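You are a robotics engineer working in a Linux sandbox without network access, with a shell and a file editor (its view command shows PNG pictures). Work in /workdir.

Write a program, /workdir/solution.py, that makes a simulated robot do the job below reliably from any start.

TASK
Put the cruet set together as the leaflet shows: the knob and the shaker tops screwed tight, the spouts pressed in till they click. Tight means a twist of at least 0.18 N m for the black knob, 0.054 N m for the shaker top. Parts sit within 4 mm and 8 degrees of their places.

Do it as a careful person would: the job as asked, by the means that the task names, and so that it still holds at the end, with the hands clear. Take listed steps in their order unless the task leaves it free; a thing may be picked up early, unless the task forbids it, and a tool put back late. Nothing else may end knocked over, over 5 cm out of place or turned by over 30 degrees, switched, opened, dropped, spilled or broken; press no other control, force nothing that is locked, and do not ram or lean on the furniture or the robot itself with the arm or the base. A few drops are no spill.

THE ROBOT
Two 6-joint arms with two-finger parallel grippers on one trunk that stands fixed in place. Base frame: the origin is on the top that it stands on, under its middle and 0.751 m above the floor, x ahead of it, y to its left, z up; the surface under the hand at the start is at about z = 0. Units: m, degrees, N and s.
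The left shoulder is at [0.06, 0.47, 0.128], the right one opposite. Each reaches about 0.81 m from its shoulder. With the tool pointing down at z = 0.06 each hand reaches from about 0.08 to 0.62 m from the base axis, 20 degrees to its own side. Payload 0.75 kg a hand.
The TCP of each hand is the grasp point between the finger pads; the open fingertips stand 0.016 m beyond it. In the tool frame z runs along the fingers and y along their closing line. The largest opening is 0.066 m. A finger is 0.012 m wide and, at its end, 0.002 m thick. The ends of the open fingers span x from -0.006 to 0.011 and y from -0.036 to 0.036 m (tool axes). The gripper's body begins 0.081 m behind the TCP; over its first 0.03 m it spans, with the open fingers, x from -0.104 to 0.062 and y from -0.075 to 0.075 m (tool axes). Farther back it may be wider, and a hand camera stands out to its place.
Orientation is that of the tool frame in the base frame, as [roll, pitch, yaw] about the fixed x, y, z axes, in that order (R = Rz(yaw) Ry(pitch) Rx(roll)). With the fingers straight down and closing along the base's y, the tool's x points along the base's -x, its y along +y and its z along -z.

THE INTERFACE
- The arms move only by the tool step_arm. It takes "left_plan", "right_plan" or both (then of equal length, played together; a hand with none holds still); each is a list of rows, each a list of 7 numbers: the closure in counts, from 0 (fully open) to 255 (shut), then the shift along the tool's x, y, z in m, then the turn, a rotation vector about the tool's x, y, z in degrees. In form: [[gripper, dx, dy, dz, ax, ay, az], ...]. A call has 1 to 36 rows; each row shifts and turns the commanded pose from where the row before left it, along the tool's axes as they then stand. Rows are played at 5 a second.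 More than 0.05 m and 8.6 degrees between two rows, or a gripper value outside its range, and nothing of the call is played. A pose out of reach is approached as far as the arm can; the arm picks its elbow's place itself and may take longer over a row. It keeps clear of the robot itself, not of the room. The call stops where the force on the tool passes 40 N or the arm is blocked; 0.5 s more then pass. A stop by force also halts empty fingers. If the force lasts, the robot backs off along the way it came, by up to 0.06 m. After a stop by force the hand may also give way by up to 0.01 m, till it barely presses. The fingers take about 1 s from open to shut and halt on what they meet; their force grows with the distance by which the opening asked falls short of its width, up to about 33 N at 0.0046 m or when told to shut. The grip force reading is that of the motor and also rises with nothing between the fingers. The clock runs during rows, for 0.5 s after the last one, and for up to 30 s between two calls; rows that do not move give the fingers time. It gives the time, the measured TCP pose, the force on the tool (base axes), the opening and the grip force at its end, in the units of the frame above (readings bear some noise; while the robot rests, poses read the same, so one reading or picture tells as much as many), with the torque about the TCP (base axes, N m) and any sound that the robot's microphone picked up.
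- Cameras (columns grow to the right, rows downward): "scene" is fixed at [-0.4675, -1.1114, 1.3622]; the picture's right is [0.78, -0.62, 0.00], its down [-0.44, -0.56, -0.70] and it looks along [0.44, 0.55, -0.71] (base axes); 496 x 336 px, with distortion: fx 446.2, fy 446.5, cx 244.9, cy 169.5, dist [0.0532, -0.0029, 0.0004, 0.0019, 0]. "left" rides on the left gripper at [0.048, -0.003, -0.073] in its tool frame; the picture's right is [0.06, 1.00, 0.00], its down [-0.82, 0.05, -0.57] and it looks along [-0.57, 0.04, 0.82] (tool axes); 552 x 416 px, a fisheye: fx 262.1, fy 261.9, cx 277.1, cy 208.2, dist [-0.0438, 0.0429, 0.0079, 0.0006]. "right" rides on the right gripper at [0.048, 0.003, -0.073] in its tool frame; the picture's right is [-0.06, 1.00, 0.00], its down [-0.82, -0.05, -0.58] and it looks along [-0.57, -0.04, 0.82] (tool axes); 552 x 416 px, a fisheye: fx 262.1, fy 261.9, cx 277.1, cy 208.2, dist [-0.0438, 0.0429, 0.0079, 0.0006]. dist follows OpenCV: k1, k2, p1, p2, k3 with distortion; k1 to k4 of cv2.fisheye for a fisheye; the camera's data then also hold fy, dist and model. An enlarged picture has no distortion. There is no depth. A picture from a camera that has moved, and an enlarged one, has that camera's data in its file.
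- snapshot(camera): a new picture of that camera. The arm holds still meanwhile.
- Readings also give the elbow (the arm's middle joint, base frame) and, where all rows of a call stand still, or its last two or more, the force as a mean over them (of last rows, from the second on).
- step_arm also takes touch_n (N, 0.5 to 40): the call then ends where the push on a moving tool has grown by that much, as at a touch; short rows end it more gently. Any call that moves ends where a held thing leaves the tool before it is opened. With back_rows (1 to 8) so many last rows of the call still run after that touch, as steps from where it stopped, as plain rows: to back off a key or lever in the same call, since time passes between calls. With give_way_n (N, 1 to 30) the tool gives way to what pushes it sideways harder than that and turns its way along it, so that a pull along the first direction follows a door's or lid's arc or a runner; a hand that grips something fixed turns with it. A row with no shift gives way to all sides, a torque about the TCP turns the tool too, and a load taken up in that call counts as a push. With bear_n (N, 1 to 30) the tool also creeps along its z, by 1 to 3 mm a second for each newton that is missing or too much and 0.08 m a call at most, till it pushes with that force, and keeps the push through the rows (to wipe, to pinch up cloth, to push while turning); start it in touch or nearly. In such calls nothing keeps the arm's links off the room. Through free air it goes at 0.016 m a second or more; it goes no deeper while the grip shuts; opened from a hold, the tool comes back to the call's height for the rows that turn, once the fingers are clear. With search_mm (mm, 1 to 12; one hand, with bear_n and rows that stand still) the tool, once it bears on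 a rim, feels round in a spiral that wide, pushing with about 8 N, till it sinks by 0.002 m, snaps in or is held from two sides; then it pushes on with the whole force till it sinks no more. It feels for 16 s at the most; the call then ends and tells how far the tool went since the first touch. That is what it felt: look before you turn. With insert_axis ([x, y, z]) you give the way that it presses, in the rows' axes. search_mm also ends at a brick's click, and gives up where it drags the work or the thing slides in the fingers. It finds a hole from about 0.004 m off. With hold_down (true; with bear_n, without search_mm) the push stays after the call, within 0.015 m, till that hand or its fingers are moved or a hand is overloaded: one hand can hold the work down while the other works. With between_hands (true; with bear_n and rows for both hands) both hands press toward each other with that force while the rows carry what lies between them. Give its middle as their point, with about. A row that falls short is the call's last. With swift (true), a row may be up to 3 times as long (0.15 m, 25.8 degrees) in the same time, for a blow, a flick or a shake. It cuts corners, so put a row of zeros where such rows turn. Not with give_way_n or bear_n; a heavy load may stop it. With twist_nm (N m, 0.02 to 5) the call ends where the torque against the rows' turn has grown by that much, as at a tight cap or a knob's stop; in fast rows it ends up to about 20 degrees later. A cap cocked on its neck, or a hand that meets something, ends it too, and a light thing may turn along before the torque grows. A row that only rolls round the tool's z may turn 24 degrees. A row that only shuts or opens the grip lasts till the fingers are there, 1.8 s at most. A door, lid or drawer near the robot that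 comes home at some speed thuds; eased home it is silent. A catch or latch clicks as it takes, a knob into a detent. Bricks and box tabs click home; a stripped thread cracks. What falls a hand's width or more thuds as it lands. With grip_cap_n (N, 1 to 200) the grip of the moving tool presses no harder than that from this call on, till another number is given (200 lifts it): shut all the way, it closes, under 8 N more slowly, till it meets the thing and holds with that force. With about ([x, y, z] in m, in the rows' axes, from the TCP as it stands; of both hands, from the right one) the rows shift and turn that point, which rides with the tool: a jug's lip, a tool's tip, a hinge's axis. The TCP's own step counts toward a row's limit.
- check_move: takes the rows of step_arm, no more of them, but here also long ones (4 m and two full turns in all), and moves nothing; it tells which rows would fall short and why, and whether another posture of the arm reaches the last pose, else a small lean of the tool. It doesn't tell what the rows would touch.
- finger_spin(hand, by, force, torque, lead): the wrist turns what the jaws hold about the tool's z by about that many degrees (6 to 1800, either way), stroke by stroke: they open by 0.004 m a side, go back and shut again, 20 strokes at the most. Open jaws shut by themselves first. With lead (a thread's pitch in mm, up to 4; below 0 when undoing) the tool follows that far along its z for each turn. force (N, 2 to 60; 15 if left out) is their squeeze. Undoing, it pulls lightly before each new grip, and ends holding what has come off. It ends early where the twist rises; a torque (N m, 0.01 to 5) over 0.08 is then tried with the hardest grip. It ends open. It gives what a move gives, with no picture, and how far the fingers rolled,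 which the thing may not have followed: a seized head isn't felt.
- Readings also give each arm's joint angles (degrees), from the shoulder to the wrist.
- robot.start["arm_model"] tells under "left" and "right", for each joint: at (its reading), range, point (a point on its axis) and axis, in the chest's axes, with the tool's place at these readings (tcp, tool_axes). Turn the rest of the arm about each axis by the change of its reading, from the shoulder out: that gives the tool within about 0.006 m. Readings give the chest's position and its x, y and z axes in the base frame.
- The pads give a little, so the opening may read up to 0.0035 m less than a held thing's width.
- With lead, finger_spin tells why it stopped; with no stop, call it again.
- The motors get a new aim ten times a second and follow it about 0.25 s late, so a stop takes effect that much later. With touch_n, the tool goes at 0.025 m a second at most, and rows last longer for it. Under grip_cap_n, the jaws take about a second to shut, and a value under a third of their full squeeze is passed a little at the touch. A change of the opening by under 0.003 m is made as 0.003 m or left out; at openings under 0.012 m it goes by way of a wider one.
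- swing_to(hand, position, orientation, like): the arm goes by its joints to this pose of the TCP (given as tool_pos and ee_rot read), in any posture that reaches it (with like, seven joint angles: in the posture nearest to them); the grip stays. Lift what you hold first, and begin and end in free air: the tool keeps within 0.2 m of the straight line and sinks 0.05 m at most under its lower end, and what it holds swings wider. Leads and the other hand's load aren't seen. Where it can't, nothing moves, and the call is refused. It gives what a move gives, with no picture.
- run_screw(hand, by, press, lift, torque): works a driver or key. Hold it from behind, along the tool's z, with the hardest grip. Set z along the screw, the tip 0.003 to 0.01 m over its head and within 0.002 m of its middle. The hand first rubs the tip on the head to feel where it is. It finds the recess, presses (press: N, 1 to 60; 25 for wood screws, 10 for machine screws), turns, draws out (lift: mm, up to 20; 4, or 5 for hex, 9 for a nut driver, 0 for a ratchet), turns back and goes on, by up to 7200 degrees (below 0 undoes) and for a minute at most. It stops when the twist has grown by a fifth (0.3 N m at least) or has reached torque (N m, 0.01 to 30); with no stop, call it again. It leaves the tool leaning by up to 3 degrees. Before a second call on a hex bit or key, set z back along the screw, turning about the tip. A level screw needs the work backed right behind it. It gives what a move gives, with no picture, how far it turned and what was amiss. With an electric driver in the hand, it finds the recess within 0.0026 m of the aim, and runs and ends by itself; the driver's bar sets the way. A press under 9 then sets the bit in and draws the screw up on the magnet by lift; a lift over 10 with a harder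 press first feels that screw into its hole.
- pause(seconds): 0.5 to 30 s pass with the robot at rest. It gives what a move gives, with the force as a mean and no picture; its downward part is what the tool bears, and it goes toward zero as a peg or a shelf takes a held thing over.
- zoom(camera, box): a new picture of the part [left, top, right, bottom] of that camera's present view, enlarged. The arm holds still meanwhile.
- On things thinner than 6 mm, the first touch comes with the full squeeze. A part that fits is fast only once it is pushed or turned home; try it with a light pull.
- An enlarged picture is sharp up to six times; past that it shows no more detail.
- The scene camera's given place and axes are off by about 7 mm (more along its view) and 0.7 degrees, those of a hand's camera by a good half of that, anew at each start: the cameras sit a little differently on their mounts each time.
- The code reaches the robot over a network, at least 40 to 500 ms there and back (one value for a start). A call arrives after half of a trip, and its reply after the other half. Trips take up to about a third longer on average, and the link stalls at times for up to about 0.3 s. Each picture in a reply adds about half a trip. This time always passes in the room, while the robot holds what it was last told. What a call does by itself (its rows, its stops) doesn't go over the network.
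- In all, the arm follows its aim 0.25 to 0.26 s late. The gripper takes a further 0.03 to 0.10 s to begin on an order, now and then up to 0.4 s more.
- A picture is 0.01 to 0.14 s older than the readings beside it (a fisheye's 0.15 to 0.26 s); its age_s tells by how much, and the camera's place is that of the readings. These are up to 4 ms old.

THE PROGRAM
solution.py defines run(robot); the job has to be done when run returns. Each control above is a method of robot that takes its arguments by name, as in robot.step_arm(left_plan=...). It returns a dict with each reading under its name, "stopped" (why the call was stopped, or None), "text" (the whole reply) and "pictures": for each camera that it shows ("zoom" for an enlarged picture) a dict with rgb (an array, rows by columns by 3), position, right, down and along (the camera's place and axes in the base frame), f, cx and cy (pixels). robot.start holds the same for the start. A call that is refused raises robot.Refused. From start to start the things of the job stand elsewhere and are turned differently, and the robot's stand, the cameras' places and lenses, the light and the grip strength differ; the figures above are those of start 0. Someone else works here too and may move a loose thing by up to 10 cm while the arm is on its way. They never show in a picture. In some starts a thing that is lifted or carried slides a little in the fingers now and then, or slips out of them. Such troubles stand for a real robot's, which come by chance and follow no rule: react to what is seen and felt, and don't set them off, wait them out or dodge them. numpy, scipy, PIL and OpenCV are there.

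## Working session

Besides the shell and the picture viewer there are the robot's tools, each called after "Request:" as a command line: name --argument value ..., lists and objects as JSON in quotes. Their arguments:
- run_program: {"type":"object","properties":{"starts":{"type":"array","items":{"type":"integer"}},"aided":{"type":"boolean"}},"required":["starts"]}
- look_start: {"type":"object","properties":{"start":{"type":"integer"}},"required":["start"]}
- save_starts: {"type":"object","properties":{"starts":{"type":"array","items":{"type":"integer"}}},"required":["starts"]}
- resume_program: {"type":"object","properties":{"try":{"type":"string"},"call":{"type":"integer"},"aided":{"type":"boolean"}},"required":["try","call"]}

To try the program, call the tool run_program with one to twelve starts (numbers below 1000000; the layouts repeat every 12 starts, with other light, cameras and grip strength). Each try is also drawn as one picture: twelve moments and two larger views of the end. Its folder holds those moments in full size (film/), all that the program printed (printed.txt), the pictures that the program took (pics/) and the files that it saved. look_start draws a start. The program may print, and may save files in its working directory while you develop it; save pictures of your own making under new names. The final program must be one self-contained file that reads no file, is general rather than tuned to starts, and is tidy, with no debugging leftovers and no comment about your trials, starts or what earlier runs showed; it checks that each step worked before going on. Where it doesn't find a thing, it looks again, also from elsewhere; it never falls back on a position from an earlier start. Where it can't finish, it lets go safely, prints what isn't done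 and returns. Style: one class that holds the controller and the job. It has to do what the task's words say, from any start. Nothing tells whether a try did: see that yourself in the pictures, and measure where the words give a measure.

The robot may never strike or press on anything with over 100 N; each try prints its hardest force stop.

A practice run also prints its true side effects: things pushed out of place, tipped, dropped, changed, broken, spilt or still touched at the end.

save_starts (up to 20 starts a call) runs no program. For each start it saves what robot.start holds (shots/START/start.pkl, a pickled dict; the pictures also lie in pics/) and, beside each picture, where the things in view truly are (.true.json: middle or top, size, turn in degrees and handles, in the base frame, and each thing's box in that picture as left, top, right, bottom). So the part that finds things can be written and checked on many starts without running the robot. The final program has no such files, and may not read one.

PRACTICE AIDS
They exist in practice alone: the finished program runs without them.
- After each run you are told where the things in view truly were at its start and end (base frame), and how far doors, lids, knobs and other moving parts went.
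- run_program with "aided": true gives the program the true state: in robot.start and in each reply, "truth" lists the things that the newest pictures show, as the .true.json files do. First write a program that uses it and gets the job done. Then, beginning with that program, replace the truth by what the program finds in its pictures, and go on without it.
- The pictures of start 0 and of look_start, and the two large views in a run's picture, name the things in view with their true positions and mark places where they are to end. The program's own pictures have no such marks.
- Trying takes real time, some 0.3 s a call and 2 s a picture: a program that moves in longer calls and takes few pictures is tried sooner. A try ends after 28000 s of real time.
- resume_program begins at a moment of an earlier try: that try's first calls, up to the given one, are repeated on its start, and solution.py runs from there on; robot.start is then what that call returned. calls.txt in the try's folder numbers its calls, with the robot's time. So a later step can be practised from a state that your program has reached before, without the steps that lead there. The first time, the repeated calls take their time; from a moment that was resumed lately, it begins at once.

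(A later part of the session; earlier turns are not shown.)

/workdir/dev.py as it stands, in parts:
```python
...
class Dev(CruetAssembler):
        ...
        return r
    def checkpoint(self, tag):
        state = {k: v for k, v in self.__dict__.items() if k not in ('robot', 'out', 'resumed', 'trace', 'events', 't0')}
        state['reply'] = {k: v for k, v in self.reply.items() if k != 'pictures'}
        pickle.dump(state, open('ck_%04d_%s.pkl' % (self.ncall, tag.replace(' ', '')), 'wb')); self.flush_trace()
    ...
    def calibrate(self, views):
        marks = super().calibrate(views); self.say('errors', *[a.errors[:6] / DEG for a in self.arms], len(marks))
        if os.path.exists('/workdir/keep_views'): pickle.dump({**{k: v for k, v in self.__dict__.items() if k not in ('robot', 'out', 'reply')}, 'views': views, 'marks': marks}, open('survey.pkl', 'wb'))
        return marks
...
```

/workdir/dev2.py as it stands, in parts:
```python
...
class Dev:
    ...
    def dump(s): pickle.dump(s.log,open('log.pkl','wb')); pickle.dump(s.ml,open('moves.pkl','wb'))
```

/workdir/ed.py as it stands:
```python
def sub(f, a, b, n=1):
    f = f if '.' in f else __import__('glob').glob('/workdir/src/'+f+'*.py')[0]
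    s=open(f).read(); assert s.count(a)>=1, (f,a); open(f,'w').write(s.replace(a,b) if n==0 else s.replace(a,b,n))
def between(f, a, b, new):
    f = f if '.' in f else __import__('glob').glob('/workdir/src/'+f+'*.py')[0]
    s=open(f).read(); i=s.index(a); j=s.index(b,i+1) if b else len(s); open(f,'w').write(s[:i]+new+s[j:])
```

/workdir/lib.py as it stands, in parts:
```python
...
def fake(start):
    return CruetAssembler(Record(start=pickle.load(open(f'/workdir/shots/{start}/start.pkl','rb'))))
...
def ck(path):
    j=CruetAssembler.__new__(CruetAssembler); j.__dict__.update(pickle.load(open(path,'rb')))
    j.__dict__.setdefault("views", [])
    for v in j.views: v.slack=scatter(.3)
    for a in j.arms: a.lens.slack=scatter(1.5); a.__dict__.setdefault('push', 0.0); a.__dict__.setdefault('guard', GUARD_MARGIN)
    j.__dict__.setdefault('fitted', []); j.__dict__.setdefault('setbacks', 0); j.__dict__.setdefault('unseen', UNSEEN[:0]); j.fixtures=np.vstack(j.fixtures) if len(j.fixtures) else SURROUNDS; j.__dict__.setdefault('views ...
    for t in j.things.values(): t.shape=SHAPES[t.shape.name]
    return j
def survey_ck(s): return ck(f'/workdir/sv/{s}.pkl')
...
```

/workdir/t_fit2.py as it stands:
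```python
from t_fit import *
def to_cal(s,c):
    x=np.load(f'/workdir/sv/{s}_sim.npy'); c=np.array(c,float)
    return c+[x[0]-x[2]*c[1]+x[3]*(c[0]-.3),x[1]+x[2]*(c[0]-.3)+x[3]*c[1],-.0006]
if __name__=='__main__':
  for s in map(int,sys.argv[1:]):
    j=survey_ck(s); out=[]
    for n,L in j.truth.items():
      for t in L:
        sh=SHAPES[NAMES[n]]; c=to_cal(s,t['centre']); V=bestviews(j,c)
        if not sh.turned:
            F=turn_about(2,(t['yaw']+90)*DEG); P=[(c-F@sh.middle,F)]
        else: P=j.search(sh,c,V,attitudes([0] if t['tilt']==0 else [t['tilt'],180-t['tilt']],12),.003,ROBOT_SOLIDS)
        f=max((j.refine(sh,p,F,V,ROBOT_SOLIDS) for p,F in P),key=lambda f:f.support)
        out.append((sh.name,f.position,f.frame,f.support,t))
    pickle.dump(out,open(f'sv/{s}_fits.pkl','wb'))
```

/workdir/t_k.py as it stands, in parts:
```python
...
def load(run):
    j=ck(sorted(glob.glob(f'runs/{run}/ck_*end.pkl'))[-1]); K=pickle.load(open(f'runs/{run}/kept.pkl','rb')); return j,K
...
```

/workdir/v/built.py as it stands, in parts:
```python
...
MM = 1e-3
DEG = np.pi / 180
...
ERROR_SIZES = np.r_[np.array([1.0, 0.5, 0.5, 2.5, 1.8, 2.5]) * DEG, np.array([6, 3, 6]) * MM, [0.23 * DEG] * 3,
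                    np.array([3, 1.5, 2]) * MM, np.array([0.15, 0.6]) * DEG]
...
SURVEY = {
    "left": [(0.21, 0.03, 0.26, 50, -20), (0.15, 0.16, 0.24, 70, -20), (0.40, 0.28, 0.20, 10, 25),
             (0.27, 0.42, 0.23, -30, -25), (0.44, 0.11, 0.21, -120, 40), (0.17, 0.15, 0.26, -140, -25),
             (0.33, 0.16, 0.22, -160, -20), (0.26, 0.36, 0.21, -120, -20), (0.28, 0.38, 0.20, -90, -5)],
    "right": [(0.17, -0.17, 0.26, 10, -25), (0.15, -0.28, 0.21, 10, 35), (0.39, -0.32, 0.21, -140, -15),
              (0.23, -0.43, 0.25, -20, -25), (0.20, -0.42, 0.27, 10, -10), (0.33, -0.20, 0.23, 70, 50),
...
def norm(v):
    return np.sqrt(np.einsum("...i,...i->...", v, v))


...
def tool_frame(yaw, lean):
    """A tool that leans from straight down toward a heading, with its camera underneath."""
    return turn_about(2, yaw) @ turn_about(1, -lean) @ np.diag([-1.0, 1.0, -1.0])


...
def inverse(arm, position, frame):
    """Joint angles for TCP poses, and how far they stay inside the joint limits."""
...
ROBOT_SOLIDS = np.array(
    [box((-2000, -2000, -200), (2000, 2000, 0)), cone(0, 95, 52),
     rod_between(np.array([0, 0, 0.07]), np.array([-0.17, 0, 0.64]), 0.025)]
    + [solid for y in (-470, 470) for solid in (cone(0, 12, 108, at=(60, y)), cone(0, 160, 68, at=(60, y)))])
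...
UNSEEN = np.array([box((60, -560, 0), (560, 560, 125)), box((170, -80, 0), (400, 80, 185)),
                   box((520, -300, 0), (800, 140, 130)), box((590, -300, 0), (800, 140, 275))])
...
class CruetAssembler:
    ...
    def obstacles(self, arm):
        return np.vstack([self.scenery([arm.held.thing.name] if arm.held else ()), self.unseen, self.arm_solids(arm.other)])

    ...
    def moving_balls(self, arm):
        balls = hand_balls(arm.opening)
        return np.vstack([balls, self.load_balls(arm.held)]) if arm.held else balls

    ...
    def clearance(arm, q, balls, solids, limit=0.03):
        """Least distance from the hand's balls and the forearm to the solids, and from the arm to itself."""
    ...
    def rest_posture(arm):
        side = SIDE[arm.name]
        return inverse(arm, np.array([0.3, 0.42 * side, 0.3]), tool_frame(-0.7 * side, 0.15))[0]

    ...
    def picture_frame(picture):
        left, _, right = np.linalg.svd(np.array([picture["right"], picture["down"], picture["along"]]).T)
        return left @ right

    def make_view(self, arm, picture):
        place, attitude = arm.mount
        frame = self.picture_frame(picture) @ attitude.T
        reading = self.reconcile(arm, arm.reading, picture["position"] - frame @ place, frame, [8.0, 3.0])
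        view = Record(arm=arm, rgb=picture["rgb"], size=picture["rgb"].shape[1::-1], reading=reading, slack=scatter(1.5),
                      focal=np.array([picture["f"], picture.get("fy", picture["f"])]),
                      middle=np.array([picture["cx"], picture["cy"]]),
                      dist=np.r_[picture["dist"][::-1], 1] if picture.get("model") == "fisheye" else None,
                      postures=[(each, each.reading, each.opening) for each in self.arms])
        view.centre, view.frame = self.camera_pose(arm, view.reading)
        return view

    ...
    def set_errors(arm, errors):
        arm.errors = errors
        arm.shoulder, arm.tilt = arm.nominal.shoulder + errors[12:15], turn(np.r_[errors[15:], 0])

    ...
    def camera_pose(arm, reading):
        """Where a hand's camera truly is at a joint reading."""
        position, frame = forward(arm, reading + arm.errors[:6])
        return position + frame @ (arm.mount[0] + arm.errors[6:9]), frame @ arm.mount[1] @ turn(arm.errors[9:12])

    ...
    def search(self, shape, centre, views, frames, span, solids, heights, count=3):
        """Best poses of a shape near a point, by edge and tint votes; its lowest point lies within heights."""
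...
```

```bash
cd /workdir; grep -nE "STOCK|WRONG|errors" runs/042_start1[3-8]/out.txt | cut -d/ -f2- | sed 's/042_start//; s/out.txt://' | cut -c1-260 | awk '!/missing \[.(stem|collar|stand).\] $/' | head -40
```

```text
13/1:[43 94s c8] errors [ 0.3 -0.4 -0.2  0.3  0.4 -3.1] [ 0.7 -0.  -0.3 -0.9 -1.3 -0.1] 279
13/16:[85 232s c73] STOCK missing ['spout 1', 'spout 2', 'salt'] stand 53, rack 52, dipper 56, liner 51, top 1 49, stem 48, top 2 47, collar 47, sugar 45, oil 43, top 3 42, vinegar 42, pot 41, knob 34, lid 30, pepper 28
13/23:[125 351s c99] STOCK missing ['spout 2'] salt 53, spout 1 48
13/26:[150 419s c113] STOCK missing [] spout 2 23
13/63:[242 658s c151] STOCK missing [] rack 43, knob 32, liner 14
14/1:[43 89s c9] errors [-0.6  0.3  0.1  3.   0.7 -2.1] [ 0.6 -0.1 -0.  -0.8 -0.6 -4.8] 239
14/26:[129 326s c100] STOCK missing ['collar', 'spout 2', 'salt', 'pepper'] rack 55, stand 49, top 1 53, top 2 45, dipper 44, top 3 44, oil 43, liner 42, lid 41, stem 41, vinegar 37, pot 37, knob 29, spout 1 19, sugar 18
14/34:[169 441s c136] STOCK missing ['collar'] spout 2 40, salt 39, pepper 25
14/173:[421 1020s c207] STOCK missing ['collar', 'pepper'] 
14/206:[596 1464s c277] STOCK missing [] collar 31
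14/453:[1093 2505s c361] STOCK missing ['pepper'] top 1 40
14/458:[1126 2597s c375] STOCK missing ['pepper'] 
14/467:[1166 2699s c391] STOCK missing ['pepper'] 
14/470:[1191 2762s c404] STOCK missing [] pepper 27
14/486:[1242 2898s c426] STOCK missing [] pepper 18
14/496:[1280 2996s c440] STOCK missing [] pepper 18
14/506:[1317 3086s c454] STOCK missing [] pepper 27
15/1:[43 90s c8] errors [ 1.3 -0.1 -0.3 -1.3  1.3  0.6] [ 0.6 -0.3 -0.2  0.8 -3.3 -4.8] 303
15/15:[81 218s c67] STOCK missing ['stem', 'spout 2', 'salt', 'pepper'] rack 50, stand 47, top 1 62, sugar 60, dipper 53, collar 53, pot 51, lid 48, oil 47, liner 43, top 2 43, vinegar 40, top 3 32, knob 28, spout 1 18
15/23:[122 340s c102] STOCK missing ['stem', 'salt', 'pepper'] spout 2 42
15/30:[165 463s c132] STOCK missing ['stem', 'salt', 'pepper'] 
15/71:[261 705s c166] STOCK missing ['rack'] 
15/74:[286 779s c184] STOCK missing [] rack 36
15/100:[362 970s c212] STOCK missing [] rack 35
15/116:[415 1106s c236] STOCK missing [] rack 36
16/1:[43 86s c8] errors [-0.4  0.2 -0.3  1.8  2.2 -0.1] [ 0.6  0.2  0.  -1.   0.6 -1.1] 288
16/13:[83 218s c65] STOCK missing ['spout 2', 'salt'] rack 59, stand 54, collar 69, stem 55, top 1 54, lid 51, dipper 50, liner 50, oil 48, spout 1 47, vinegar 45, top 2 44, sugar 41, pot 39, top 3 36, knob 31, pepper 30
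16/18:[114 306s c84] STOCK missing ['spout 2'] salt 53
16/23:[142 378s c98] STOCK missing ['spout 2'] 
17/1:[43 90s c9] errors [ 0.3 -0.2 -0.8 -0.   0.6  4.4] [ 0.2  0.4 -0.1 -0.1 -1.9  0.1] 298
17/16:[93 242s c72] STOCK missing ['spout 2', 'salt', 'pepper'] rack 53, stand 46, top 1 52, dipper 52, top 2 50, collar 48, vinegar 47, top 3 47, sugar 46, pot 45, liner 45, lid 44, oil 44, stem 44, knob 29, spout 1 26
17/22:[124 341s c96] STOCK missing ['salt'] spout 2 33, pepper 21
17/26:[156 420s c111] STOCK missing ['salt'] 
17/71:[371 1019s c239] STOCK missing ['stand', 'pepper'] 
18/1:[43 81s c8] errors [-0.3 -0.3 -0.1  0.1 -2.  -4.4] [-0.3 -0.  -0.3 -0.7  0.3 -1.7] 308
18/8:[63 155s c52] STOCK missing ['spout 1', 'spout 2', 'salt'] rack 64, stand 59, collar 66, top 1 64, dipper 61, top 2 58, stem 55, liner 53, top 3 52, oil 52, lid 51, sugar 50, vinegar 47, knob 41, pot 36, pepper 35
18/12:[88 219s c65] STOCK missing ['salt'] spout 1 41, spout 2 21
18/15:[113 275s c75] STOCK missing ['salt'] 
18/292:[677 1351s c172] STOCK missing ['salt'] 
18/295:[704 1427s c185] STOCK missing [] liner 55, salt 50
```

```bash
cd /workdir; for s in 13 15; do awk '/===== rack 0/,/===== rack 1/' runs/042_start$s/out.txt | cut -c1-170; done; awk '/===== rack 1/,/===== rack 3/' runs/042_start15/out.txt | cut -c1-170 | grep -v steer | head -30
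```

```text
[176 477s c117] ===== rack 0
[180 486s c119]    inspect set merit 0.49 lead 0.00 sup 0.66 d [0.  0.6 1.9] tilt 0 
[184 495s c120]    inspect rack merit 0.51 lead 0.00 sup 0.73 d [-0.6  0.6 -0.2] tilt 0 TRUE [-1.3 -2.5  0.5] tilt 0
[184 495s c120] pick rack left lean -45 h 39 touch 19 merit 2.71 at [389.3 292.6   9.5] z [-3.5 -6.1 -7.1]
[187 500s c121]    reach_for rack sup 0.64 n 353 d [ 0.3 -0.2  0.3] rot [-0.1  0.1  0. ] sh [0.] sd [0.4 0.4 0.4]
[188 503s c121]   steer 1 [ 0.4 -0.2  0.2]
[189 505s c121]   steer 1 [-0.   0.6  0.5]
[192 508s c121]    check_grip rack sup 0.66 n 271 d [-0.2 -0.1 -0.4] rot [ 0.  -0.   0.2] sh [0.] sd [0.3 0.4 0.4]
[192 508s c121]    check_grip rack sup 0.22 n 287 d [-0.8 -0.7  4. ] rot [ 0.4  0.7 -0.1] sh [0.1] sd [0.4 0.4 0.5]
[192 508s c121]    check_grip rack sup 0.66 n 271 d [-0.2 -0.1 -4.9] rot [-2.6  1.4  0.2] sh [0.] sd [0.3 0.4 0.4]
[192 508s c121]    check_grip rack sup 0.67 n 270 d [-0.2 -0.2  8.6] rot [ 0.  -0.   0.2] sh [0.1] sd [0.3 0.4 0.4]
[192 508s c121]   width 22.9 force 32.9
[193 517s c121] STOP step_arm drive carry stopped in row 36 (left hand): the held thing left the tool; the commanded pose is now the measured one | left joints allow a tu
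[193 517s c121] SETBACK the left arm was stopped: stopped in row 36 (left hand): the held thing left the tool; the commanded pose is now the measured one @ fit_part>line_
[197 525s c121] ===== rack 1
[192 528s c138] ===== rack 0
[196 539s c140]    inspect set merit 0.38 lead 0.00 sup 0.71 d [ 0.1 -0.7 -0.7] tilt 0 
[198 544s c141]    inspect set merit 0.36 lead 0.00 sup 0.71 d [-0.1  0.3  0.1] tilt 0 
[202 555s c142]    inspect rack merit 0.37 lead 0.00 sup 0.69 d [-0.5  0.5 -1.4] tilt 0 TRUE [ 0.3 -5.5  0. ] tilt 0
[204 561s c144]    inspect rack merit 0.41 lead 0.00 sup 0.69 d [ 0.3 -0.2  0.6] tilt 0 TRUE [-0.  -5.3 -0.6] tilt 0
[204 561s c144] pick rack left lean -45 h 39 touch 19 merit 2.71 at [388.  295.5  10.6] z [-3.4 -6.2 -7.1]
[207 570s c144]    reach_for rack sup 0.59 n 348 d [0.9 0.4 0.3] rot [-0.1  0.1 -0.1] sh [0.] sd [0.4 0.4 0.4]
[209 573s c144]   steer 2 [ 0.7 -0.1 -0.8]
[210 575s c144]   steer 1 [-0.8  0.1  1. ]
[213 578s c144]    check_grip rack sup 0.63 n 267 d [-0.1 -0.2  0.4] rot [0.1 0.2 0.2] sh [0.] sd [0.3 0.4 0.4]
[213 578s c145]    check_grip rack sup 0.64 n 267 d [-0.1 -0.2  0.4] rot [0.1 0.2 0.2] sh [0.] sd [0.3 0.4 0.4]
[213 578s c145]    check_grip rack sup 0.22 n 273 d [1.2 1.9 7.2] rot [ 0.   1.1 -0.3] sh [0.1] sd [0.4 0.4 0.4]
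[213 578s c145]    check_grip rack sup 0.63 n 267 d [-0.  -0.2 -8.6] rot [-2.5  1.7  0.2] sh [0.] sd [0.3 0.4 0.4]
[213 578s c145]   width 23.1 force 28.3
[214 587s c145] STOP step_arm drive carry stopped in row 36 (left hand): the held thing left the tool; the commanded pose is now the measured one | left joints allow a tu
[214 587s c145] SETBACK the left arm was stopped: stopped in row 36 (left hand): the held thing left the tool; the commanded pose is now the measured one @ fit_part>line_
[218 595s c145] ===== rack 1
[218 595s c145] ===== rack 1
[223 604s c146]    inspect set merit 0.41 lead 0.00 sup 0.68 d [-0.3 -1.2 -0.4] tilt 0 
[225 609s c147]    inspect set merit 0.41 lead 0.00 sup 0.71 d [-0.   0.4  0. ] tilt 0 
[229 622s c149]    inspect rack merit 0.07 lead 0.00 sup 0.27 d [ 0.5  4.7 -2.5] tilt 0 TRUE [184.7  -5.9  -7.5] tilt 180
[233 632s c150]    inspect rack merit 0.07 lead 0.00 sup 0.25 d [ 1.5 -3.9 -3.1] tilt 0 TRUE [183.7   2.7  -6.9] tilt 180
[233 632s c150] SEARCH ['rack']
[255 691s c164]    inspect rack merit 0.30 lead 0.00 sup 0.50 d [ 1.9 -1.5 -2.2] tilt 0 TRUE [-3.5 -6.8  5.3] tilt 180
[257 695s c165]    inspect rack merit 0.34 lead 0.00 sup 0.54 d [-0.3 -0.3  0.2] tilt 0 TRUE [-3.2 -6.5  5.1] tilt 180
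[261 705s c166]    inspect rack merit 0.11 lead 0.00 sup 0.20 d [7.4 3.  2. ] tilt 0 TRUE [ 199.9 -199.8    1.8] tilt 180
[261 705s c166] STOCK missing ['rack'] 
[284 773s c183]    inspect rack merit 0.37 lead 0.00 sup 0.54 d [ 1.  -0.1 -0.9] tilt 0 TRUE [-3.1 -6.2  5.1] tilt 180
[286 779s c184]    inspect rack merit 0.37 lead 0.00 sup 0.54 d [ 0.   0.3 -0.4] tilt 0 TRUE [-3.2 -6.5  5.5] tilt 180
[286 779s c184] STOCK missing [] rack 36
[286 779s c184] pick rack left lean -45 h 43 touch 16 merit 2.76 at [448.   57.9  -5.5] z [ 7.1 -0.3 -7.1]
[290 793s c185]    reach_for rack sup 0.46 n 369 d [-0.5 -0.6 -0.3] rot [-0.1  0.1  0.1] sh [0.] sd [0.4 0.4 0.4]
[294 799s c185] SETBACK the rack was not gripped properly @ fit_part>fetch>pick>pick>grip
[298 808s c185] ===== rack 2
[302 818s c187]    inspect set merit 0.39 lead 0.00 sup 0.67 d [-0.4 -1.2 -0.4] tilt 0 
[304 824s c187]    inspect set merit 0.39 lead 0.00 sup 0.69 d [-0.1  0.   0.2] tilt 0 
[308 835s c189]    inspect rack merit 0.38 lead 0.00 sup 0.52 d [0.1 0.4 0.2] tilt 0 TRUE [-2.8 -6.2  5.6] tilt 180
[310 840s c190]    inspect rack merit 0.40 lead 0.00 sup 0.56 d [-0.1 -0.1 -0.1] tilt 0 TRUE [-2.7 -6.2  5.6] tilt 180
[310 840s c190] pick rack left lean 45 h 46 touch 13 merit 3.20 at [447.6  57.6  -5.6] z [ 7.1 -0.3 -7.1]
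[313 850s c191]    reach_for rack sup 0.48 n 399 d [-0.1  0.2 -1. ] rot [0.  0.  0.1] sh [0.1] sd [0.4 0.4 0.4]
[317 856s c191] SETBACK the rack was not gripped properly @ fit_part>fetch>pick>pick>grip
[321 865s c191] ===== rack 3
```

```bash
cd /workdir; f=runs/042_start13/out.txt; grep -E "=====|pick |width|STOP|DONE" $f | cut -c1-120 | sed -n 1,60p | awk '{printf "%s | ", $0} /DONE|STOP/{print ""}' | sed 's/\[[0-9]* [0-9]*s c[0-9]*\]//2g' | cut -c1-260; grep -E "^(193|194|251|708) " runs/042_start13/calls.txt | cut -c1-300; ls runs/042_start13/film
```

```text
[150 419s c113] ===== stand |  pick stand right lean 15 h 152 touch 18 merit 2.60 at [342.5 -14.4   0.2] z [ 2.2  1.4 -9.7] |    width 7.3 force 33.0 |  ===== rack 0 |  pick rack left lean -45 h 39 touch 19 merit 2.71 at [389.3 292.6   9.5] z [-3.5 -6.1 -7.1] 
[197 525s c121] ===== rack 1 |  pick rack left lean -45 h 46 touch 12 merit 3.13 at [294.7 143.2  10.9] z [-5.6 -4.3 -7.1] |  STOP step_arm move_straight lift_out stopped in row 5 (left hand): the held thing left the tool; the com | 
[256 692s c152] ===== rack 2 |  pick rack right lean 45 h 43 touch 16 merit 3.10 at [294.8 143.   12.7] z [-0.9  7.  -7.1] |    width 23.1 force 32.8 |  DONE rack rack [0, -1, 0] t0 | 
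[317 837s c160] ===== stem 0 |  pick stem left lean 15 h 49 touch 20 merit 2.95 at [274.7 391.8  10.3] z [-1.8 -1.9 -9.7] |    width 20.5 force 19.2 |  DONE stem stem [0, 0, 1] t0 | 
[355 912s c164] ===== collar 0 |  pick collar left lean -15 h 10 touch 6 merit 2.28 at [270.9 329.7  10.1] z [-2.  -1.6 -9.7] |    width 30.9 force 19.5 |  DONE collar collar [-1, 0, 0] t0 | 
[389 992s c171] ===== knob 0 |  pick knob left lean 45 h 16 touch 13 merit 2.74 at [250.2 300.   26.8] z [-5.2  4.7 -7.1] |    width 31.2 force 18.8 |  DONE knob knob [0, -1, 0] t0 | 
[529 1311s c180] ===== oil 0 |  pick oil left lean -45 h 67 touch 12 merit 2.62 at [ 356.4 -170.9    9.9] z [ 5.5 -4.5 -7.1] |    width 42.9 force 19.7 |  DONE oil oil [1, -2, 0] t0 | 
[568 1403s c187] ===== vinegar 0 |  pick vinegar right lean -15 h 52 touch 21 merit 2.96 at [ 422.9 -345.6   10.9] z [ 1.3 -2.2 -9.7] |    width 42.9 force 19.2 |  DONE vinegar vinegar [1, 1, 0] t0 | 
[610 1509s c196] ===== spout 1 0 |  pick spout 1 right lean -60 h 35 touch 15 merit 2.35 at [ 200.2 -234.8   22.7] z [ 4.1  3.3 -8.5] |    width 7.3 force 21.9 |  DONE spout 1 spout 1 [1, -2, 0] t0 | 
[655 1612s c205] ===== spout 2 0 |  pick spout 2 right lean 45 h 31 touch 17 merit 2.73 at [ 140.1 -306.1   13. ] z [ 1.1 -7.2 -6.9] |    width 7.3 force 21.1 |  DONE spout 2 spout 2 [1, 1, 0] t0 | 
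[692 1693s c213] ===== salt 0 |  pick salt right lean -30 h 46 touch 16 merit 2.82 at [ 274.1 -200.8    9.9] z [-3.3  3.7 -8.7] |  STOP step_arm move_straight lift_out stopped in row 5 (right hand): the held thing left the tool; the c | 
[713 1742s c217] ===== salt 1 |  pick salt right lean -15 h 46 touch 16 merit 2.92 at [ 275.8 -200.6    9.9] z [ 1.9 -1.8 -9.7] |    width 34.8 force 18.9 |  DONE salt salt [1, -2, 0] t0 | 
[754 1838s c226] ===== pepper 0 |  pick pepper right lean -30 h 46 touch 16 merit 2.83 at [ 313.1 -269.4   10.3] z [ 2.9 -4.1 -8.7] |    width 34.8 force 18.8 |  DONE pepper pepper [0, -2, 0] t0 | 
[795 1933s c234] ===== sugar 0 |  pick sugar right lean -30 h 46 touch 16 merit 2.82 at [ 303.4 -335.    10.6] z [-3.3  3.8 -8.7] |    width 34.8 force 19.3 |  DONE sugar sugar [-1, -1, 0] t0 | 
[834 2026s c241] ===== top 1 0 |  pick top 1 left lean 0 h 10 touch 8 merit 2.54 at [210.  258.    9.8] z [ -0.  -0. -10.] |    width 32.8 force 19.4 | 
193 516.9 s step_arm
194 518.8 s pause
251 682.2 s step_arm
708 1733.3 s step_arm
00_0s.png
01_56s.png
02_143s.png
03_256s.png
04_438s.png
05_688s.png
06_992s.png
07_1225s.png
08_1506s.png
09_1962s.png
10_2412s.png
11_2899s.png
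```

```bash
cd /workdir; grep -hE "pick rack" runs/042_start1[468]/out.txt | cut -c1-110; grep -E "inspect stem" runs/042_start16/out.txt | head -7 | cut -c1-130;  grep -E "inspect stand" runs/042_start17/out.txt | head -6| cut -c1-130; grep -E "inspect collar" runs/042_start14/out.txt | awk 'NR%3==1' | head -12| cut -c1-130; grep -E "inspect pepper" runs/042_start14/out.txt | head -14| cut -c1-130
```

```text
[228 579s c156] pick rack left lean -45 h 39 touch 19 merit 2.71 at [385.7 292.7  10.7] z [-3.5 -6.1 -7.1]
[187 498s c113] pick rack left lean -45 h 39 touch 19 merit 2.71 at [382.9 290.6  10.4] z [-3.5 -6.1 -7.1]
[165 378s c86] pick rack left lean 45 h 39 touch 17 merit 2.71 at [393.6 288.3  11.2] z [-3.6 -6.1 -7.1]
[231 588s c120]    inspect stem merit 0.20 lead 0.00 sup 0.93 d [-1.1 -0.5  0.6] tilt 0 TRUE [ 6.2 -1.2 -0.3] tilt 0
[255 637s c128]    inspect stem merit 0.17 lead 0.00 sup 0.94 d [-0.7 -1.   0.7] tilt 180 TRUE [ 5.7 -0.4  0.4] tilt 0
[259 651s c130]    inspect stem merit 0.01 lead 0.00 sup 0.36 d [ 1.8 11.5 -1.4] tilt 89 TRUE [227.2 269.   49.4] tilt 0
[263 660s c132]    inspect stem merit 0.01 lead 0.00 sup 0.38 d [ 8.2 -2.7 -1.7] tilt 90 TRUE [220.7 294.9  50.1] tilt 0
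[267 668s c133]    inspect stem merit 0.01 lead 0.00 sup 0.37 d [12.3  1.9 -2. ] tilt 113 TRUE [211.4 283.3  31.3] tilt 0
[290 728s c144]    inspect stem merit 0.27 lead 0.00 sup 0.91 d [-0.9  0.   1.3] tilt 0 TRUE [ 5.6 -1.5 -0.3] tilt 0
[292 732s c145]    inspect stem merit 0.27 lead 0.00 sup 0.92 d [ 0.   0.2 -0.2] tilt 0 TRUE [ 5.5 -1.7 -0.1] tilt 0
[160 432s c113]    inspect stand merit 0.24 lead 0.00 sup 0.68 d [-0.5 -0.6 -0.2] tilt 0 TRUE [-4.6 -0.3 -0.8] tilt 0
[162 438s c114]    inspect stand merit 0.26 lead 0.00 sup 0.69 d [ 0.5 -0.3  0.3] tilt 0 TRUE [-5.2  0.  -1.1] tilt 0
[166 448s c115]    inspect stand merit 0.25 lead 0.00 sup 0.69 d [ 0.8 -0.7 -0.3] tilt 0 TRUE [-5.9 -0.1 -0.7] tilt 0
[168 454s c116]    inspect stand merit 0.26 lead 0.00 sup 0.69 d [ 0.  -0.1  0.5] tilt 0 TRUE [-5.9  0.  -1.2] tilt 0
[190 520s c129]    inspect stand merit 0.26 lead 0.00 sup 0.65 d [-0.   1.   0.2] tilt 0 TRUE [-5.1 -0.2 -1. ] tilt 0
[192 524s c130]    inspect stand merit 0.29 lead 0.00 sup 0.69 d [-0.2 -0.   0.1] tilt 0 TRUE [-4.9 -0.2 -1.1] tilt 0
[169 441s c136]    inspect collar merit 0.00 lead 0.00 sup 0.55 d [-3.1  7.4 -3.3] tilt 91 TRUE [-192.9  692.5    1.6] tilt 0
[194 502s c145]    inspect collar merit 0.25 lead 0.00 sup 0.55 d [ 0.6 -0.2 -0. ] tilt 162 TRUE [142.2  48.5   3.7] tilt 0
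[379 899s c183]    inspect collar merit 0.18 lead 0.01 sup 0.44 d [ -2.2   2.9 -10.3] tilt 16 TRUE [142.  48.   4.] tilt 0
[457 1106s c220]    inspect collar merit 0.21 lead 0.01 sup 0.47 d [-1.9  1.3 -4.3] tilt 18 TRUE [142.9  46.9   4.3] tilt 0
[514 1245s c243]    inspect collar merit 0.20 lead 0.00 sup 0.48 d [-0.2  0.3 -3.1] tilt 18 TRUE [141.9  48.1   4.8] tilt 0
[522 1264s c247]    inspect collar NO VIEWS
[552 1344s c260]    inspect collar merit 0.00 lead 0.00 sup 0.51 d [-2.7 -3.1 10.3] tilt 65 TRUE [230.6 -24.4  -5.4] tilt 0
[101 258s c90]    inspect pepper merit 0.16 lead 0.01 sup 0.32 d [-3.3  9.2  3.7] tilt 95 TRUE [ 116.4 -365.7   22.9] tilt 0
[113 286s c94]    inspect pepper merit 0.16 lead 0.02 sup 0.35 d [-1.3  2.6 -1.6] tilt 90 TRUE [-240.9 -716.3   27.6] tilt 0
[117 299s c96]    inspect pepper merit 0.20 lead 0.05 sup 0.37 d [ -7.5   1.3 -10. ] tilt 70 TRUE [ 204.2 -642.9    5.2] tilt 0
[121 308s c97]    inspect pepper merit 0.12 lead 0.04 sup 0.34 d [ 4.8 -5.8  2.7] tilt 114 TRUE [ -37.9 -797.6   15.1] tilt 0
[163 430s c134]    inspect pepper merit 0.38 lead 0.17 sup 0.72 d [0.9 0.2 1.7] tilt 0 TRUE [-1.7 -2.   0.8] tilt 0
[165 433s c135]    inspect pepper merit 0.38 lead 0.06 sup 0.74 d [-0.  -0.3  0.1] tilt 0 TRUE [-1.7 -1.7  0.7] tilt 0
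[407 983s c202]    inspect pepper merit 0.16 lead 0.03 sup 0.36 d [ 6.4  1.8 -0.7] tilt 90 TRUE [-240.4 -714.2   26.2] tilt 0
[411 994s c203]    inspect pepper merit 0.11 lead 0.00 sup 0.36 d [ 8.3  4.7 -3.4] tilt 112 TRUE [-232.2 -700.5   20.2] tilt 0
[415 1006s c205]    inspect pepper merit 0.14 lead 0.03 sup 0.37 d [  4.3 -12.2  -6.7] tilt 89 TRUE [ -32.4 -816.5   25.3] tilt 0
[419 1015s c206]    inspect pepper merit 0.23 lead 0.11 sup 0.40 d [-13.1   0.8  -0.9] tilt 158 TRUE [ 206.4 -641.5   -3.3] tilt 0
[421 1020s c207]    inspect pepper merit 0.21 lead 0.07 sup 0.37 d [-5.5  6.4 -0.9] tilt 161 TRUE [ 212.  -647.9   -2.4] tilt 0
[1081 2471s c357]    inspect pepper merit 0.11 lead 0.01 sup 0.38 d [-10.6  -2.7   6.3] tilt 109 TRUE [ 227.3 -390.5  -26.9] tilt 
[1085 2486s c359]    inspect pepper merit 0.19 lead 0.02 sup 0.47 d [ 4.5  5.8 -6.7] tilt 89 TRUE [ -91.6 -899.9   10.4] tilt 90
[1089 2495s c360]    inspect pepper merit 0.18 lead 0.08 sup 0.35 d [13.4  0.7 -1.9] tilt 111 TRUE [-286.1 -772.8    4.7] tilt 90
```

```bash
cd /workdir; cat > mt.py <<'E'
# mt.py 'start:first-last[:tagregex]' ... -> v/t.jpg   (run number in env R, default last)
import sys,glob,cv2,numpy as np,os,re
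R=os.environ.get('R') or sorted(glob.glob('/workdir/runs/*'))[-1].split('/')[-1][:3]; ims=[]
for a in sys.argv[1:]:
    s,r,*t=a.split(':'); lo,hi=(list(map(int,r.split('-')))*2)[:2]
    ims+=[cv2.imread(f) for f in sorted(glob.glob(f'/workdir/runs/{R}_start{s}/tr/*.jpg')) if lo<=int(f.split('/')[-1][:4])<=hi and re.search((t or [''])[0],f.split('/')[-1])]
ims=ims[:24]; n=min(6,len(ims)); ims+=[0*ims[0]]*(-len(ims)%n)
cv2.imwrite('/workdir/v/t.jpg',np.vstack([np.hstack(ims[i:i+n]) for i in range(0,len(ims),n)]))
E
python3 mt.py 16:228-231 17:160-168 14:348-352
```

```text
(no output)
```

View /workdir/v/t.jpg

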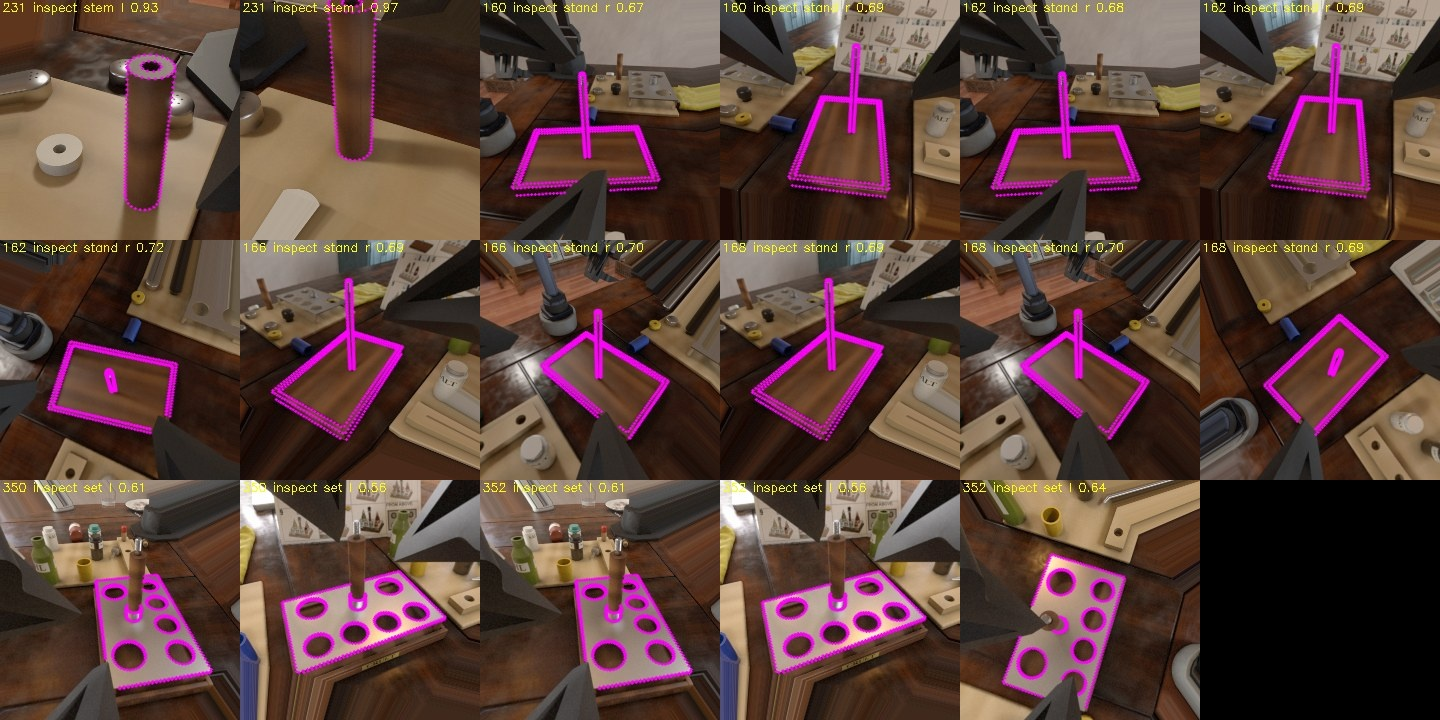

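```bash
cd /workdir; ls runs/042_start16/pics | wc -l; ls runs/042_start16/pics | sed -n '1,8p;100,104p' | tr '\n' ' '; du -sh runs/042_start16; cat runs/042_start16/pics/$(ls runs/042_start16/pics | grep zoom.json | head -1) | tr -d ' \n' | cut -c1-700; echo; ls runs/042_start16 | tr '\n' ' '; cat t_inv.py | head -40; ls sv
```

```text
592
000_left.json 000_left.png 000_right.json 000_right.png 000_scene.json 000_scene.png 008_left.json 008_left.png 126_right.png 130_zoom.json 130_zoom.png 132_zoom.json 132_zoom.png 128M	runs/042_start16
{"position":[0.1584,0.3765,0.2292],"right":[0.4366,0.8938,-0.1027],"down":[0.5725,-0.188,0.7981],"along":[0.694,-0.4072,-0.5937],"f":1029.6,"cx":695.1,"cy":851.9,"age_s":0.213}

calls.txt ck_0142_survey.pkl ck_0171_stand.pkl ck_0221_rack.pkl ck_0304_setback.pkl ck_0368_setback.pkl ck_0443_setback.pkl ck_0519_setback.pkl ck_0593_setback.pkl ck_0666_setback.pkl ck_0670_end.pkl film film.png out.txt pics printed.txt solution.py tr from t_fit2 import *
for s in map(int,sys.argv[1:]):
    j=survey_ck(s); j.log=[]; j.measure_light(j.views); t0=time.process_time()
    j.fixtures=[j.find_leaflet(j.marks)]; g=j.table_grid(j.views)
    j.find_boards(g); miss=j.find_things(LARGE_THINGS,g,3)+j.find_things(SMALL_THINGS,g); L=j.fixtures[0][0]
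    print('start',s,'cpu %.0f'%(time.process_time()-t0),miss,'leaflet',L[:3],'yaw %.0f w %.2f'%(np.arctan2(-L[4],L[7])/DEG,2*L[13]))
    ims=[]; o=[]
    for name in LARGE_THINGS+SMALL_THINGS:
        if name in miss: continue
        T=[t for n,L in j.truth.items() for t in L if NAMES[n]==shape_of(name).name]; f=j.things[name]
        d=min([norm(middle_of(f)-to_cal(s,t['centre'])) for t in T],default=0)/MM
        tl=angle_between(f.frame[:,2],UP)/DEG
        rival=max([u.merit for u in j.log if u.shape is f.shape and all(norm(middle_of(u)-middle_of(w))>.015 for w in j.things.values() if w.shape is f.shape)],default=0)
        o.append('%s %.0f/%.0f%s%s'%(name[:3]+name[-1]*(name[-1] in'123'),f.merit*100,rival*100,' T%.0f'%tl if tl>4 else '',' D%.0f!'%d if d>3 else ''))
        ims+=[label(draw(j,v,f,150,j.scenery([name])),name) for v in j.best_views(j.views,middle_of(f),j.scenery([name]),2)]
    print('   ',', '.join(o),flush=True)
    cv2.imwrite(f"v/inv{s}.png",grid(ims,12)); pickle.dump(j.__dict__,open(f'sv/{s}_inv.pkl','wb'))
0.pkl
0_fits.pkl
0_inv.pkl
0_sim.npy
1.pkl
10.pkl
10_fits.pkl
10_inv.pkl
10_sim.npy
11.pkl
11_fits.pkl
11_inv.pkl
11_sim.npy
1_fits.pkl
1_inv.pkl
1_sim.npy
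2.pkl
2_fits.pkl
2_inv.pkl
2_sim.npy
3.pkl
3_fits.pkl
3_inv.pkl
3_sim.npy
4.pkl
4_fits.pkl
4_inv.pkl
4_sim.npy
5.pkl
5_fits.pkl
5_inv.pkl
5_sim.npy
6.pkl
6_fits.pkl
6_inv.pkl
6_sim.npy
7.pkl
7_fits.pkl
7_inv.pkl
7_res.pkl
7_sim.npy
8.pkl
8_fits.pkl
8_inv.pkl
8_sim.npy
9.pkl
9_fits.pkl
9_inv.pkl
9_res.pkl
9_sim.npy
```

```bash
cd /workdir; cat > st_insp.py <<'E'
import re,glob,sys,numpy as np,collections
D=collections.defaultdict(list)
for f in glob.glob(f'runs/{sys.argv[1]}_*/out.txt'):
    for l in open(f):
        m=re.search(r'inspect (\w+) merit ([\d.]+) lead ([\d.]+) sup ([\d.]+) d \[.*?\] tilt (\d+) ?(?:TRUE \[(.*?)\] tilt (\d+))?',l)
        if m:
            ok='?' if not m[6] else 'T' if np.linalg.norm(np.array(m[6].split(),float))<10 else 'F'
            D[m[1],ok].append((float(m[2]),float(m[4])))
for k in sorted(D):
    a=np.array(D[k]); p=[0,15,50,100] if k[1]!='F' else [50,85,100]
    print('%-8s %s n=%3d merit'%(*k,len(a)),np.percentile(a[:,0],p).round(2),'sup',np.percentile(a[:,1],p).round(2))
E
python3 st_insp.py 042; grep -nE "^(126|130|132) " runs/042_start16/calls.txt
```

```text
collar   F n= 15 merit [0.19 0.21 0.25] sup [0.47 0.55 0.55]
collar   T n=  3 merit [0.46 0.54 0.72 0.81] sup [0.88 0.89 0.91 0.93]
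dipper   T n=  2 merit [0.54 0.56 0.6  0.67] sup [0.81 0.82 0.86 0.91]
knob     T n= 16 merit [0.37 0.4  0.46 0.64] sup [0.79 0.82 0.89 0.93]
lid      T n=  5 merit [0.42 0.44 0.75 0.79] sup [0.56 0.57 0.86 0.92]
liner    T n=  6 merit [0.4  0.43 0.74 0.85] sup [0.78 0.79 0.86 0.94]
oil      T n=  6 merit [0.61 0.61 0.64 0.68] sup [0.74 0.76 0.78 0.82]
pepper   F n= 31 merit [0.16 0.18 0.23] sup [0.35 0.38 0.47]
pepper   T n= 31 merit [0.29 0.33 0.37 0.47] sup [0.63 0.7  0.74 0.8 ]
pot      T n=  5 merit [0.57 0.65 0.73 0.8 ] sup [0.83 0.87 0.9  0.92]
rack     F n=  5 merit [0.11 0.14 0.15] sup [0.27 0.3  0.3 ]
rack     T n= 28 merit [0.3  0.33 0.36 0.71] sup [0.49 0.51 0.54 0.81]
salt     F n=  7 merit [0.02 0.13 0.63] sup [0.36 0.44 0.83]
salt     T n=  8 merit [0.15 0.46 0.52 0.62] sup [0.24 0.76 0.78 0.82]
set      ? n=121 merit [0.29 0.38 0.44 0.73] sup [0.51 0.6  0.67 0.84]
spout    F n= 21 merit [0.18 0.2  0.3 ] sup [0.28 0.38 0.45]
spout    T n= 23 merit [0.2  0.42 0.47 0.58] sup [0.38 0.68 0.76 0.85]
stand    F n= 10 merit [0.14 0.15 0.17] sup [0.35 0.42 0.45]
stand    T n= 52 merit [0.15 0.25 0.29 0.68] sup [0.5  0.65 0.69 0.84]
stem     F n= 35 merit [0.02 0.11 0.19] sup [0.4  0.53 0.63]
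stem     T n= 29 merit [0.1  0.18 0.27 0.68] sup [0.85 0.88 0.93 0.95]
sugar    T n=  6 merit [0.64 0.65 0.68 0.73] sup [0.78 0.79 0.81 0.85]
top      ? n= 11 merit [0.35 0.44 0.54 0.65] sup [0.53 0.64 0.77 0.88]
top      F n=  1 merit [0.68 0.68 0.68] sup [0.84 0.84 0.84]
top      T n=  2 merit [0.61 0.63 0.67 0.73] sup [0.7  0.72 0.78 0.86]
vinegar  F n=  1 merit [0.51 0.51 0.51] sup [0.77 0.77 0.77]
vinegar  T n=  7 merit [0.4  0.44 0.51 0.62] sup [0.54 0.71 0.76 0.79]
126:126 330.4 s snapshot
130:130 336.5 s snapshot
132:132 339.1 s snapshot
```

```bash
cd /workdir; python3 - <<'E'
from ed import *
sub('dev.py','''    def checkpoint(self, tag):''','''    def make_view(self, arm, picture):
        v = super().make_view(arm, picture)
        rec = {**vars(v), 'rgb': None, 'arm': arm.name, 'postures': [(a.name, r, o) for a, r, o in v.postures], 'call': self.ncall, 'truth': copy.deepcopy(self.truth)}
        v.call = self.ncall; pickle.dump(rec, open('views.pkl', 'ab')); return v
    def checkpoint(self, tag):''')
E
cat >> lib.py <<'E'
def load_views(j, d, lo=1, hi=10**6):
    """views of a run (from views.pkl, or rebuilt from the wide pictures' json)"""
    arms={a.name:a for a in j.arms}; out=[]
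    if os.path.exists(d+'/views.pkl'):
        f=open(d+'/views.pkl','rb')
        while True:
            try: r=pickle.load(f)
            except EOFError: break
            if lo<=r['call']<=hi:
                v=Record(**r); v.arm=arms[r['arm']]; v.postures=[(arms[n],q,o) for n,q,o in r['postures']]
                v.rgb=cv2.imread(glob.glob(d+'/pics/%03d_*.png'%r['call'])[0])[:,:,::-1].copy(); v.centre,v.frame=j.camera_pose(v.arm,v.reading); out.append(v)
        return out
    for p in sorted(glob.glob(d+'/pics/*.json'),key=lambda p:int(os.path.basename(p).split('_')[0])):
        n,cam=os.path.basename(p)[:-5].split('_')[:2]
        if cam in arms and lo<=int(n)<=hi:
            pic=json.load(open(p)); pic['rgb']=cv2.imread(p[:-4]+'png')[:,:,::-1].copy(); a=arms[cam]
            fr=j.picture_frame(pic)@a.mount[1].T; a.reading=inverse(a.nominal,pic['position']-fr@a.mount[0],fr)[0]; a.opening=.066; a.other.reading=j.rest_posture(a.other)
            v=j.make_view(a,pic); v.call=int(n); out.append(v)
    return out
E
cat > mksv.py <<'E'
from lib import *
for d in sys.argv[1:]:
    s=d.split('start')[1]; j=ck(sorted(glob.glob(d+'/ck_*'))[0]); truth=j.truth
    n=int(open(d+'/out.txt').readline()[1:].split()[0])
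    j.views=load_views(j,d,1,n)
    for a in j.arms: j.set_errors(a,np.zeros(len(ERROR_SIZES)))
    j.marks=j.calibrate(j.views); j.truth=truth; j.things={}; j.fitted=[]
    pickle.dump(j.__dict__,open(f'sv/{s}.pkl','wb')); print(s,len(j.views),len(j.marks),j.arms[0].errors[:6]/DEG,{k:len(v) for k,v in truth.items() if k in('top','spout')})
E
python3 mksv.py runs/042_start1[3-8]; rm sv/*_inv.pkl sv/*_fits.pkl sv/*_res.pkl; grep -n "def to_cal" -A8 t_fit2.py; python3 -c "
import pickle
from lib import *
j=survey_ck(3); print({k:len(v) for k,v in j.truth.items()}); print(j.truth['shaker top'][0])"
```

```text
13 13 109 [ 0.36 -0.38 -0.18  0.35  0.38 -3.11] {'spout': 2}
14 14 152 [-0.62  0.31  0.12  2.99  0.68 -2.08] {'spout': 2}
15 14 208 [ 1.3  -0.03 -0.28 -1.32  1.34  0.64] {'spout': 2}
16 14 180 [-0.39  0.18 -0.29  1.84  2.16 -0.1 ] {'spout': 2}
17 14 165 [ 0.25 -0.24 -0.83  0.    0.62  4.39] {'spout': 2}
18 14 197 [-0.32 -0.31 -0.16  0.14 -2.02 -4.4 ] {'spout': 2, 'top': 2}
2:def to_cal(s,c):
3-    x=np.load(f'/workdir/sv/{s}_sim.npy'); c=np.array(c,float)
4-    return c+[x[0]-x[2]*c[1]+x[3]*(c[0]-.3),x[1]+x[2]*(c[0]-.3)+x[3]*c[1],-.0006]
5-if __name__=='__main__':
6-  for s in map(int,sys.argv[1:]):
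7-    j=survey_ck(s); out=[]
8-    for n,L in j.truth.items():
9-      for t in L:
10-        sh=SHAPES[NAMES[n]]; c=to_cal(s,t['centre']); V=bestviews(j,c)
{'cruet stand': 1, 'holed rack': 1, 'wooden stem': 1, 'white collar': 1, 'oil bottle': 1, 'vinegar bottle': 1, 'salt caster': 1, 'pepper caster': 1, 'sugar caster': 1, 'mustard pot': 1, 'blue liner': 1, 'mustard lid': 1, 'mustard dipper': 1, 'black knob': 1, 'pouring spout': 2}Traceback (most recent call last):
  File "<string>", line 4, in <module>
    j=survey_ck(3); print({k:len(v) for k,v in j.truth.items()}); print(j.truth['shaker top'][0])
                                                                        ~~~~~~~^^^^^^^^^^^^^^
KeyError: 'shaker top'
```

```bash
cd /workdir; head -43 runs/042_start16/calls.txt | awk '{printf "%s ", $4}'; echo; ls runs/042_start16/pics | grep png | sort -n | head -22 | tr '\n' ' '; cat > t1.py <<'E'
from lib import *
j=fake(0)
for arm in j.arms:
    arm.other.reading=j.rest_posture(arm.other)
    for *p,yaw,lean in SURVEY[arm.name]:
        q,s=inverse(arm,np.array(p),tool_frame(yaw*DEG,lean*DEG))
        print(arm.name,p,'slack %.0f'%(s/DEG),'clear %.0f'%(j.clearance(arm,q,j.moving_balls(arm),j.obstacles(arm))/MM), 'nothing %.0f'%(j.clearance(arm,q,j.moving_balls(arm),ROBOT_SOLIDS[:1])/MM),'unseen',[int(j.clearance(arm,q,j.moving_balls(arm),u[None])/MM) for u in UNSEEN])
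E
python3 t1.py
```

```text
step_arm step_arm swing_to step_arm swing_to step_arm snapshot step_arm snapshot step_arm snapshot step_arm snapshot step_arm snapshot step_arm snapshot step_arm snapshot step_arm snapshot step_arm snapshot step_arm step_arm snapshot step_arm snapshot step_arm snapshot step_arm snapshot step_arm snapshot step_arm snapshot step_arm snapshot step_arm snapshot step_arm snapshot step_arm 
000_left.png 000_right.png 000_scene.png 008_left.png 011_left.png 013_left.png 016_left.png 018_left.png 021_left.png 023_left.png 026_left.png 028_left.png 032_right.png 035_right.png 038_right.png 041_right.png 043_right.png 046_right.png 049_right.png 051_right.png 054_right.png 058_zoom.png left [0.21, 0.03, 0.26] slack 29 clear 30 nothing 30 unseen [30, 30, 30, 30]
left [0.15, 0.16, 0.24] slack 33 clear 30 nothing 30 unseen [30, 30, 30, 30]
left [0.4, 0.28, 0.2] slack 51 clear 30 nothing 30 unseen [30, 30, 30, 30]
left [0.27, 0.42, 0.23] slack 10 clear 30 nothing 30 unseen [30, 30, 30, 30]
left [0.44, 0.11, 0.21] slack 28 clear 30 nothing 30 unseen [30, 30, 30, 30]
left [0.17, 0.15, 0.26] slack 14 clear 30 nothing 30 unseen [30, 30, 30, 30]
left [0.33, 0.16, 0.22] slack 36 clear 30 nothing 30 unseen [30, 30, 30, 30]
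left [0.26, 0.36, 0.21] slack 30 clear 30 nothing 30 unseen [30, 30, 30, 30]
left [0.28, 0.38, 0.2] slack 34 clear 30 nothing 30 unseen [30, 30, 30, 30]
right [0.17, -0.17, 0.26] slack 11 clear 30 nothing 30 unseen [30, 30, 30, 30]
right [0.15, -0.28, 0.21] slack 36 clear 30 nothing 30 unseen [30, 30, 30, 30]
right [0.39, -0.32, 0.21] slack 5 clear 30 nothing 30 unseen [30, 30, 30, 30]
right [0.23, -0.43, 0.25] slack 7 clear 30 nothing 30 unseen [30, 30, 30, 30]
right [0.2, -0.42, 0.27] slack 10 clear 30 nothing 30 unseen [30, 30, 30, 30]
right [0.33, -0.2, 0.23] slack 29 clear 30 nothing 30 unseen [30, 30, 30, 30]
right [0.37, -0.19, 0.18] slack 33 clear 30 nothing 30 unseen [30, 30, 30, 30]
right [0.35, -0.09, 0.25] slack 6 clear 30 nothing 30 unseen [30, 30, 30, 30]
right [0.35, -0.49, 0.24] slack 11 clear 30 nothing 30 unseen [30, 30, 30, 30]
```

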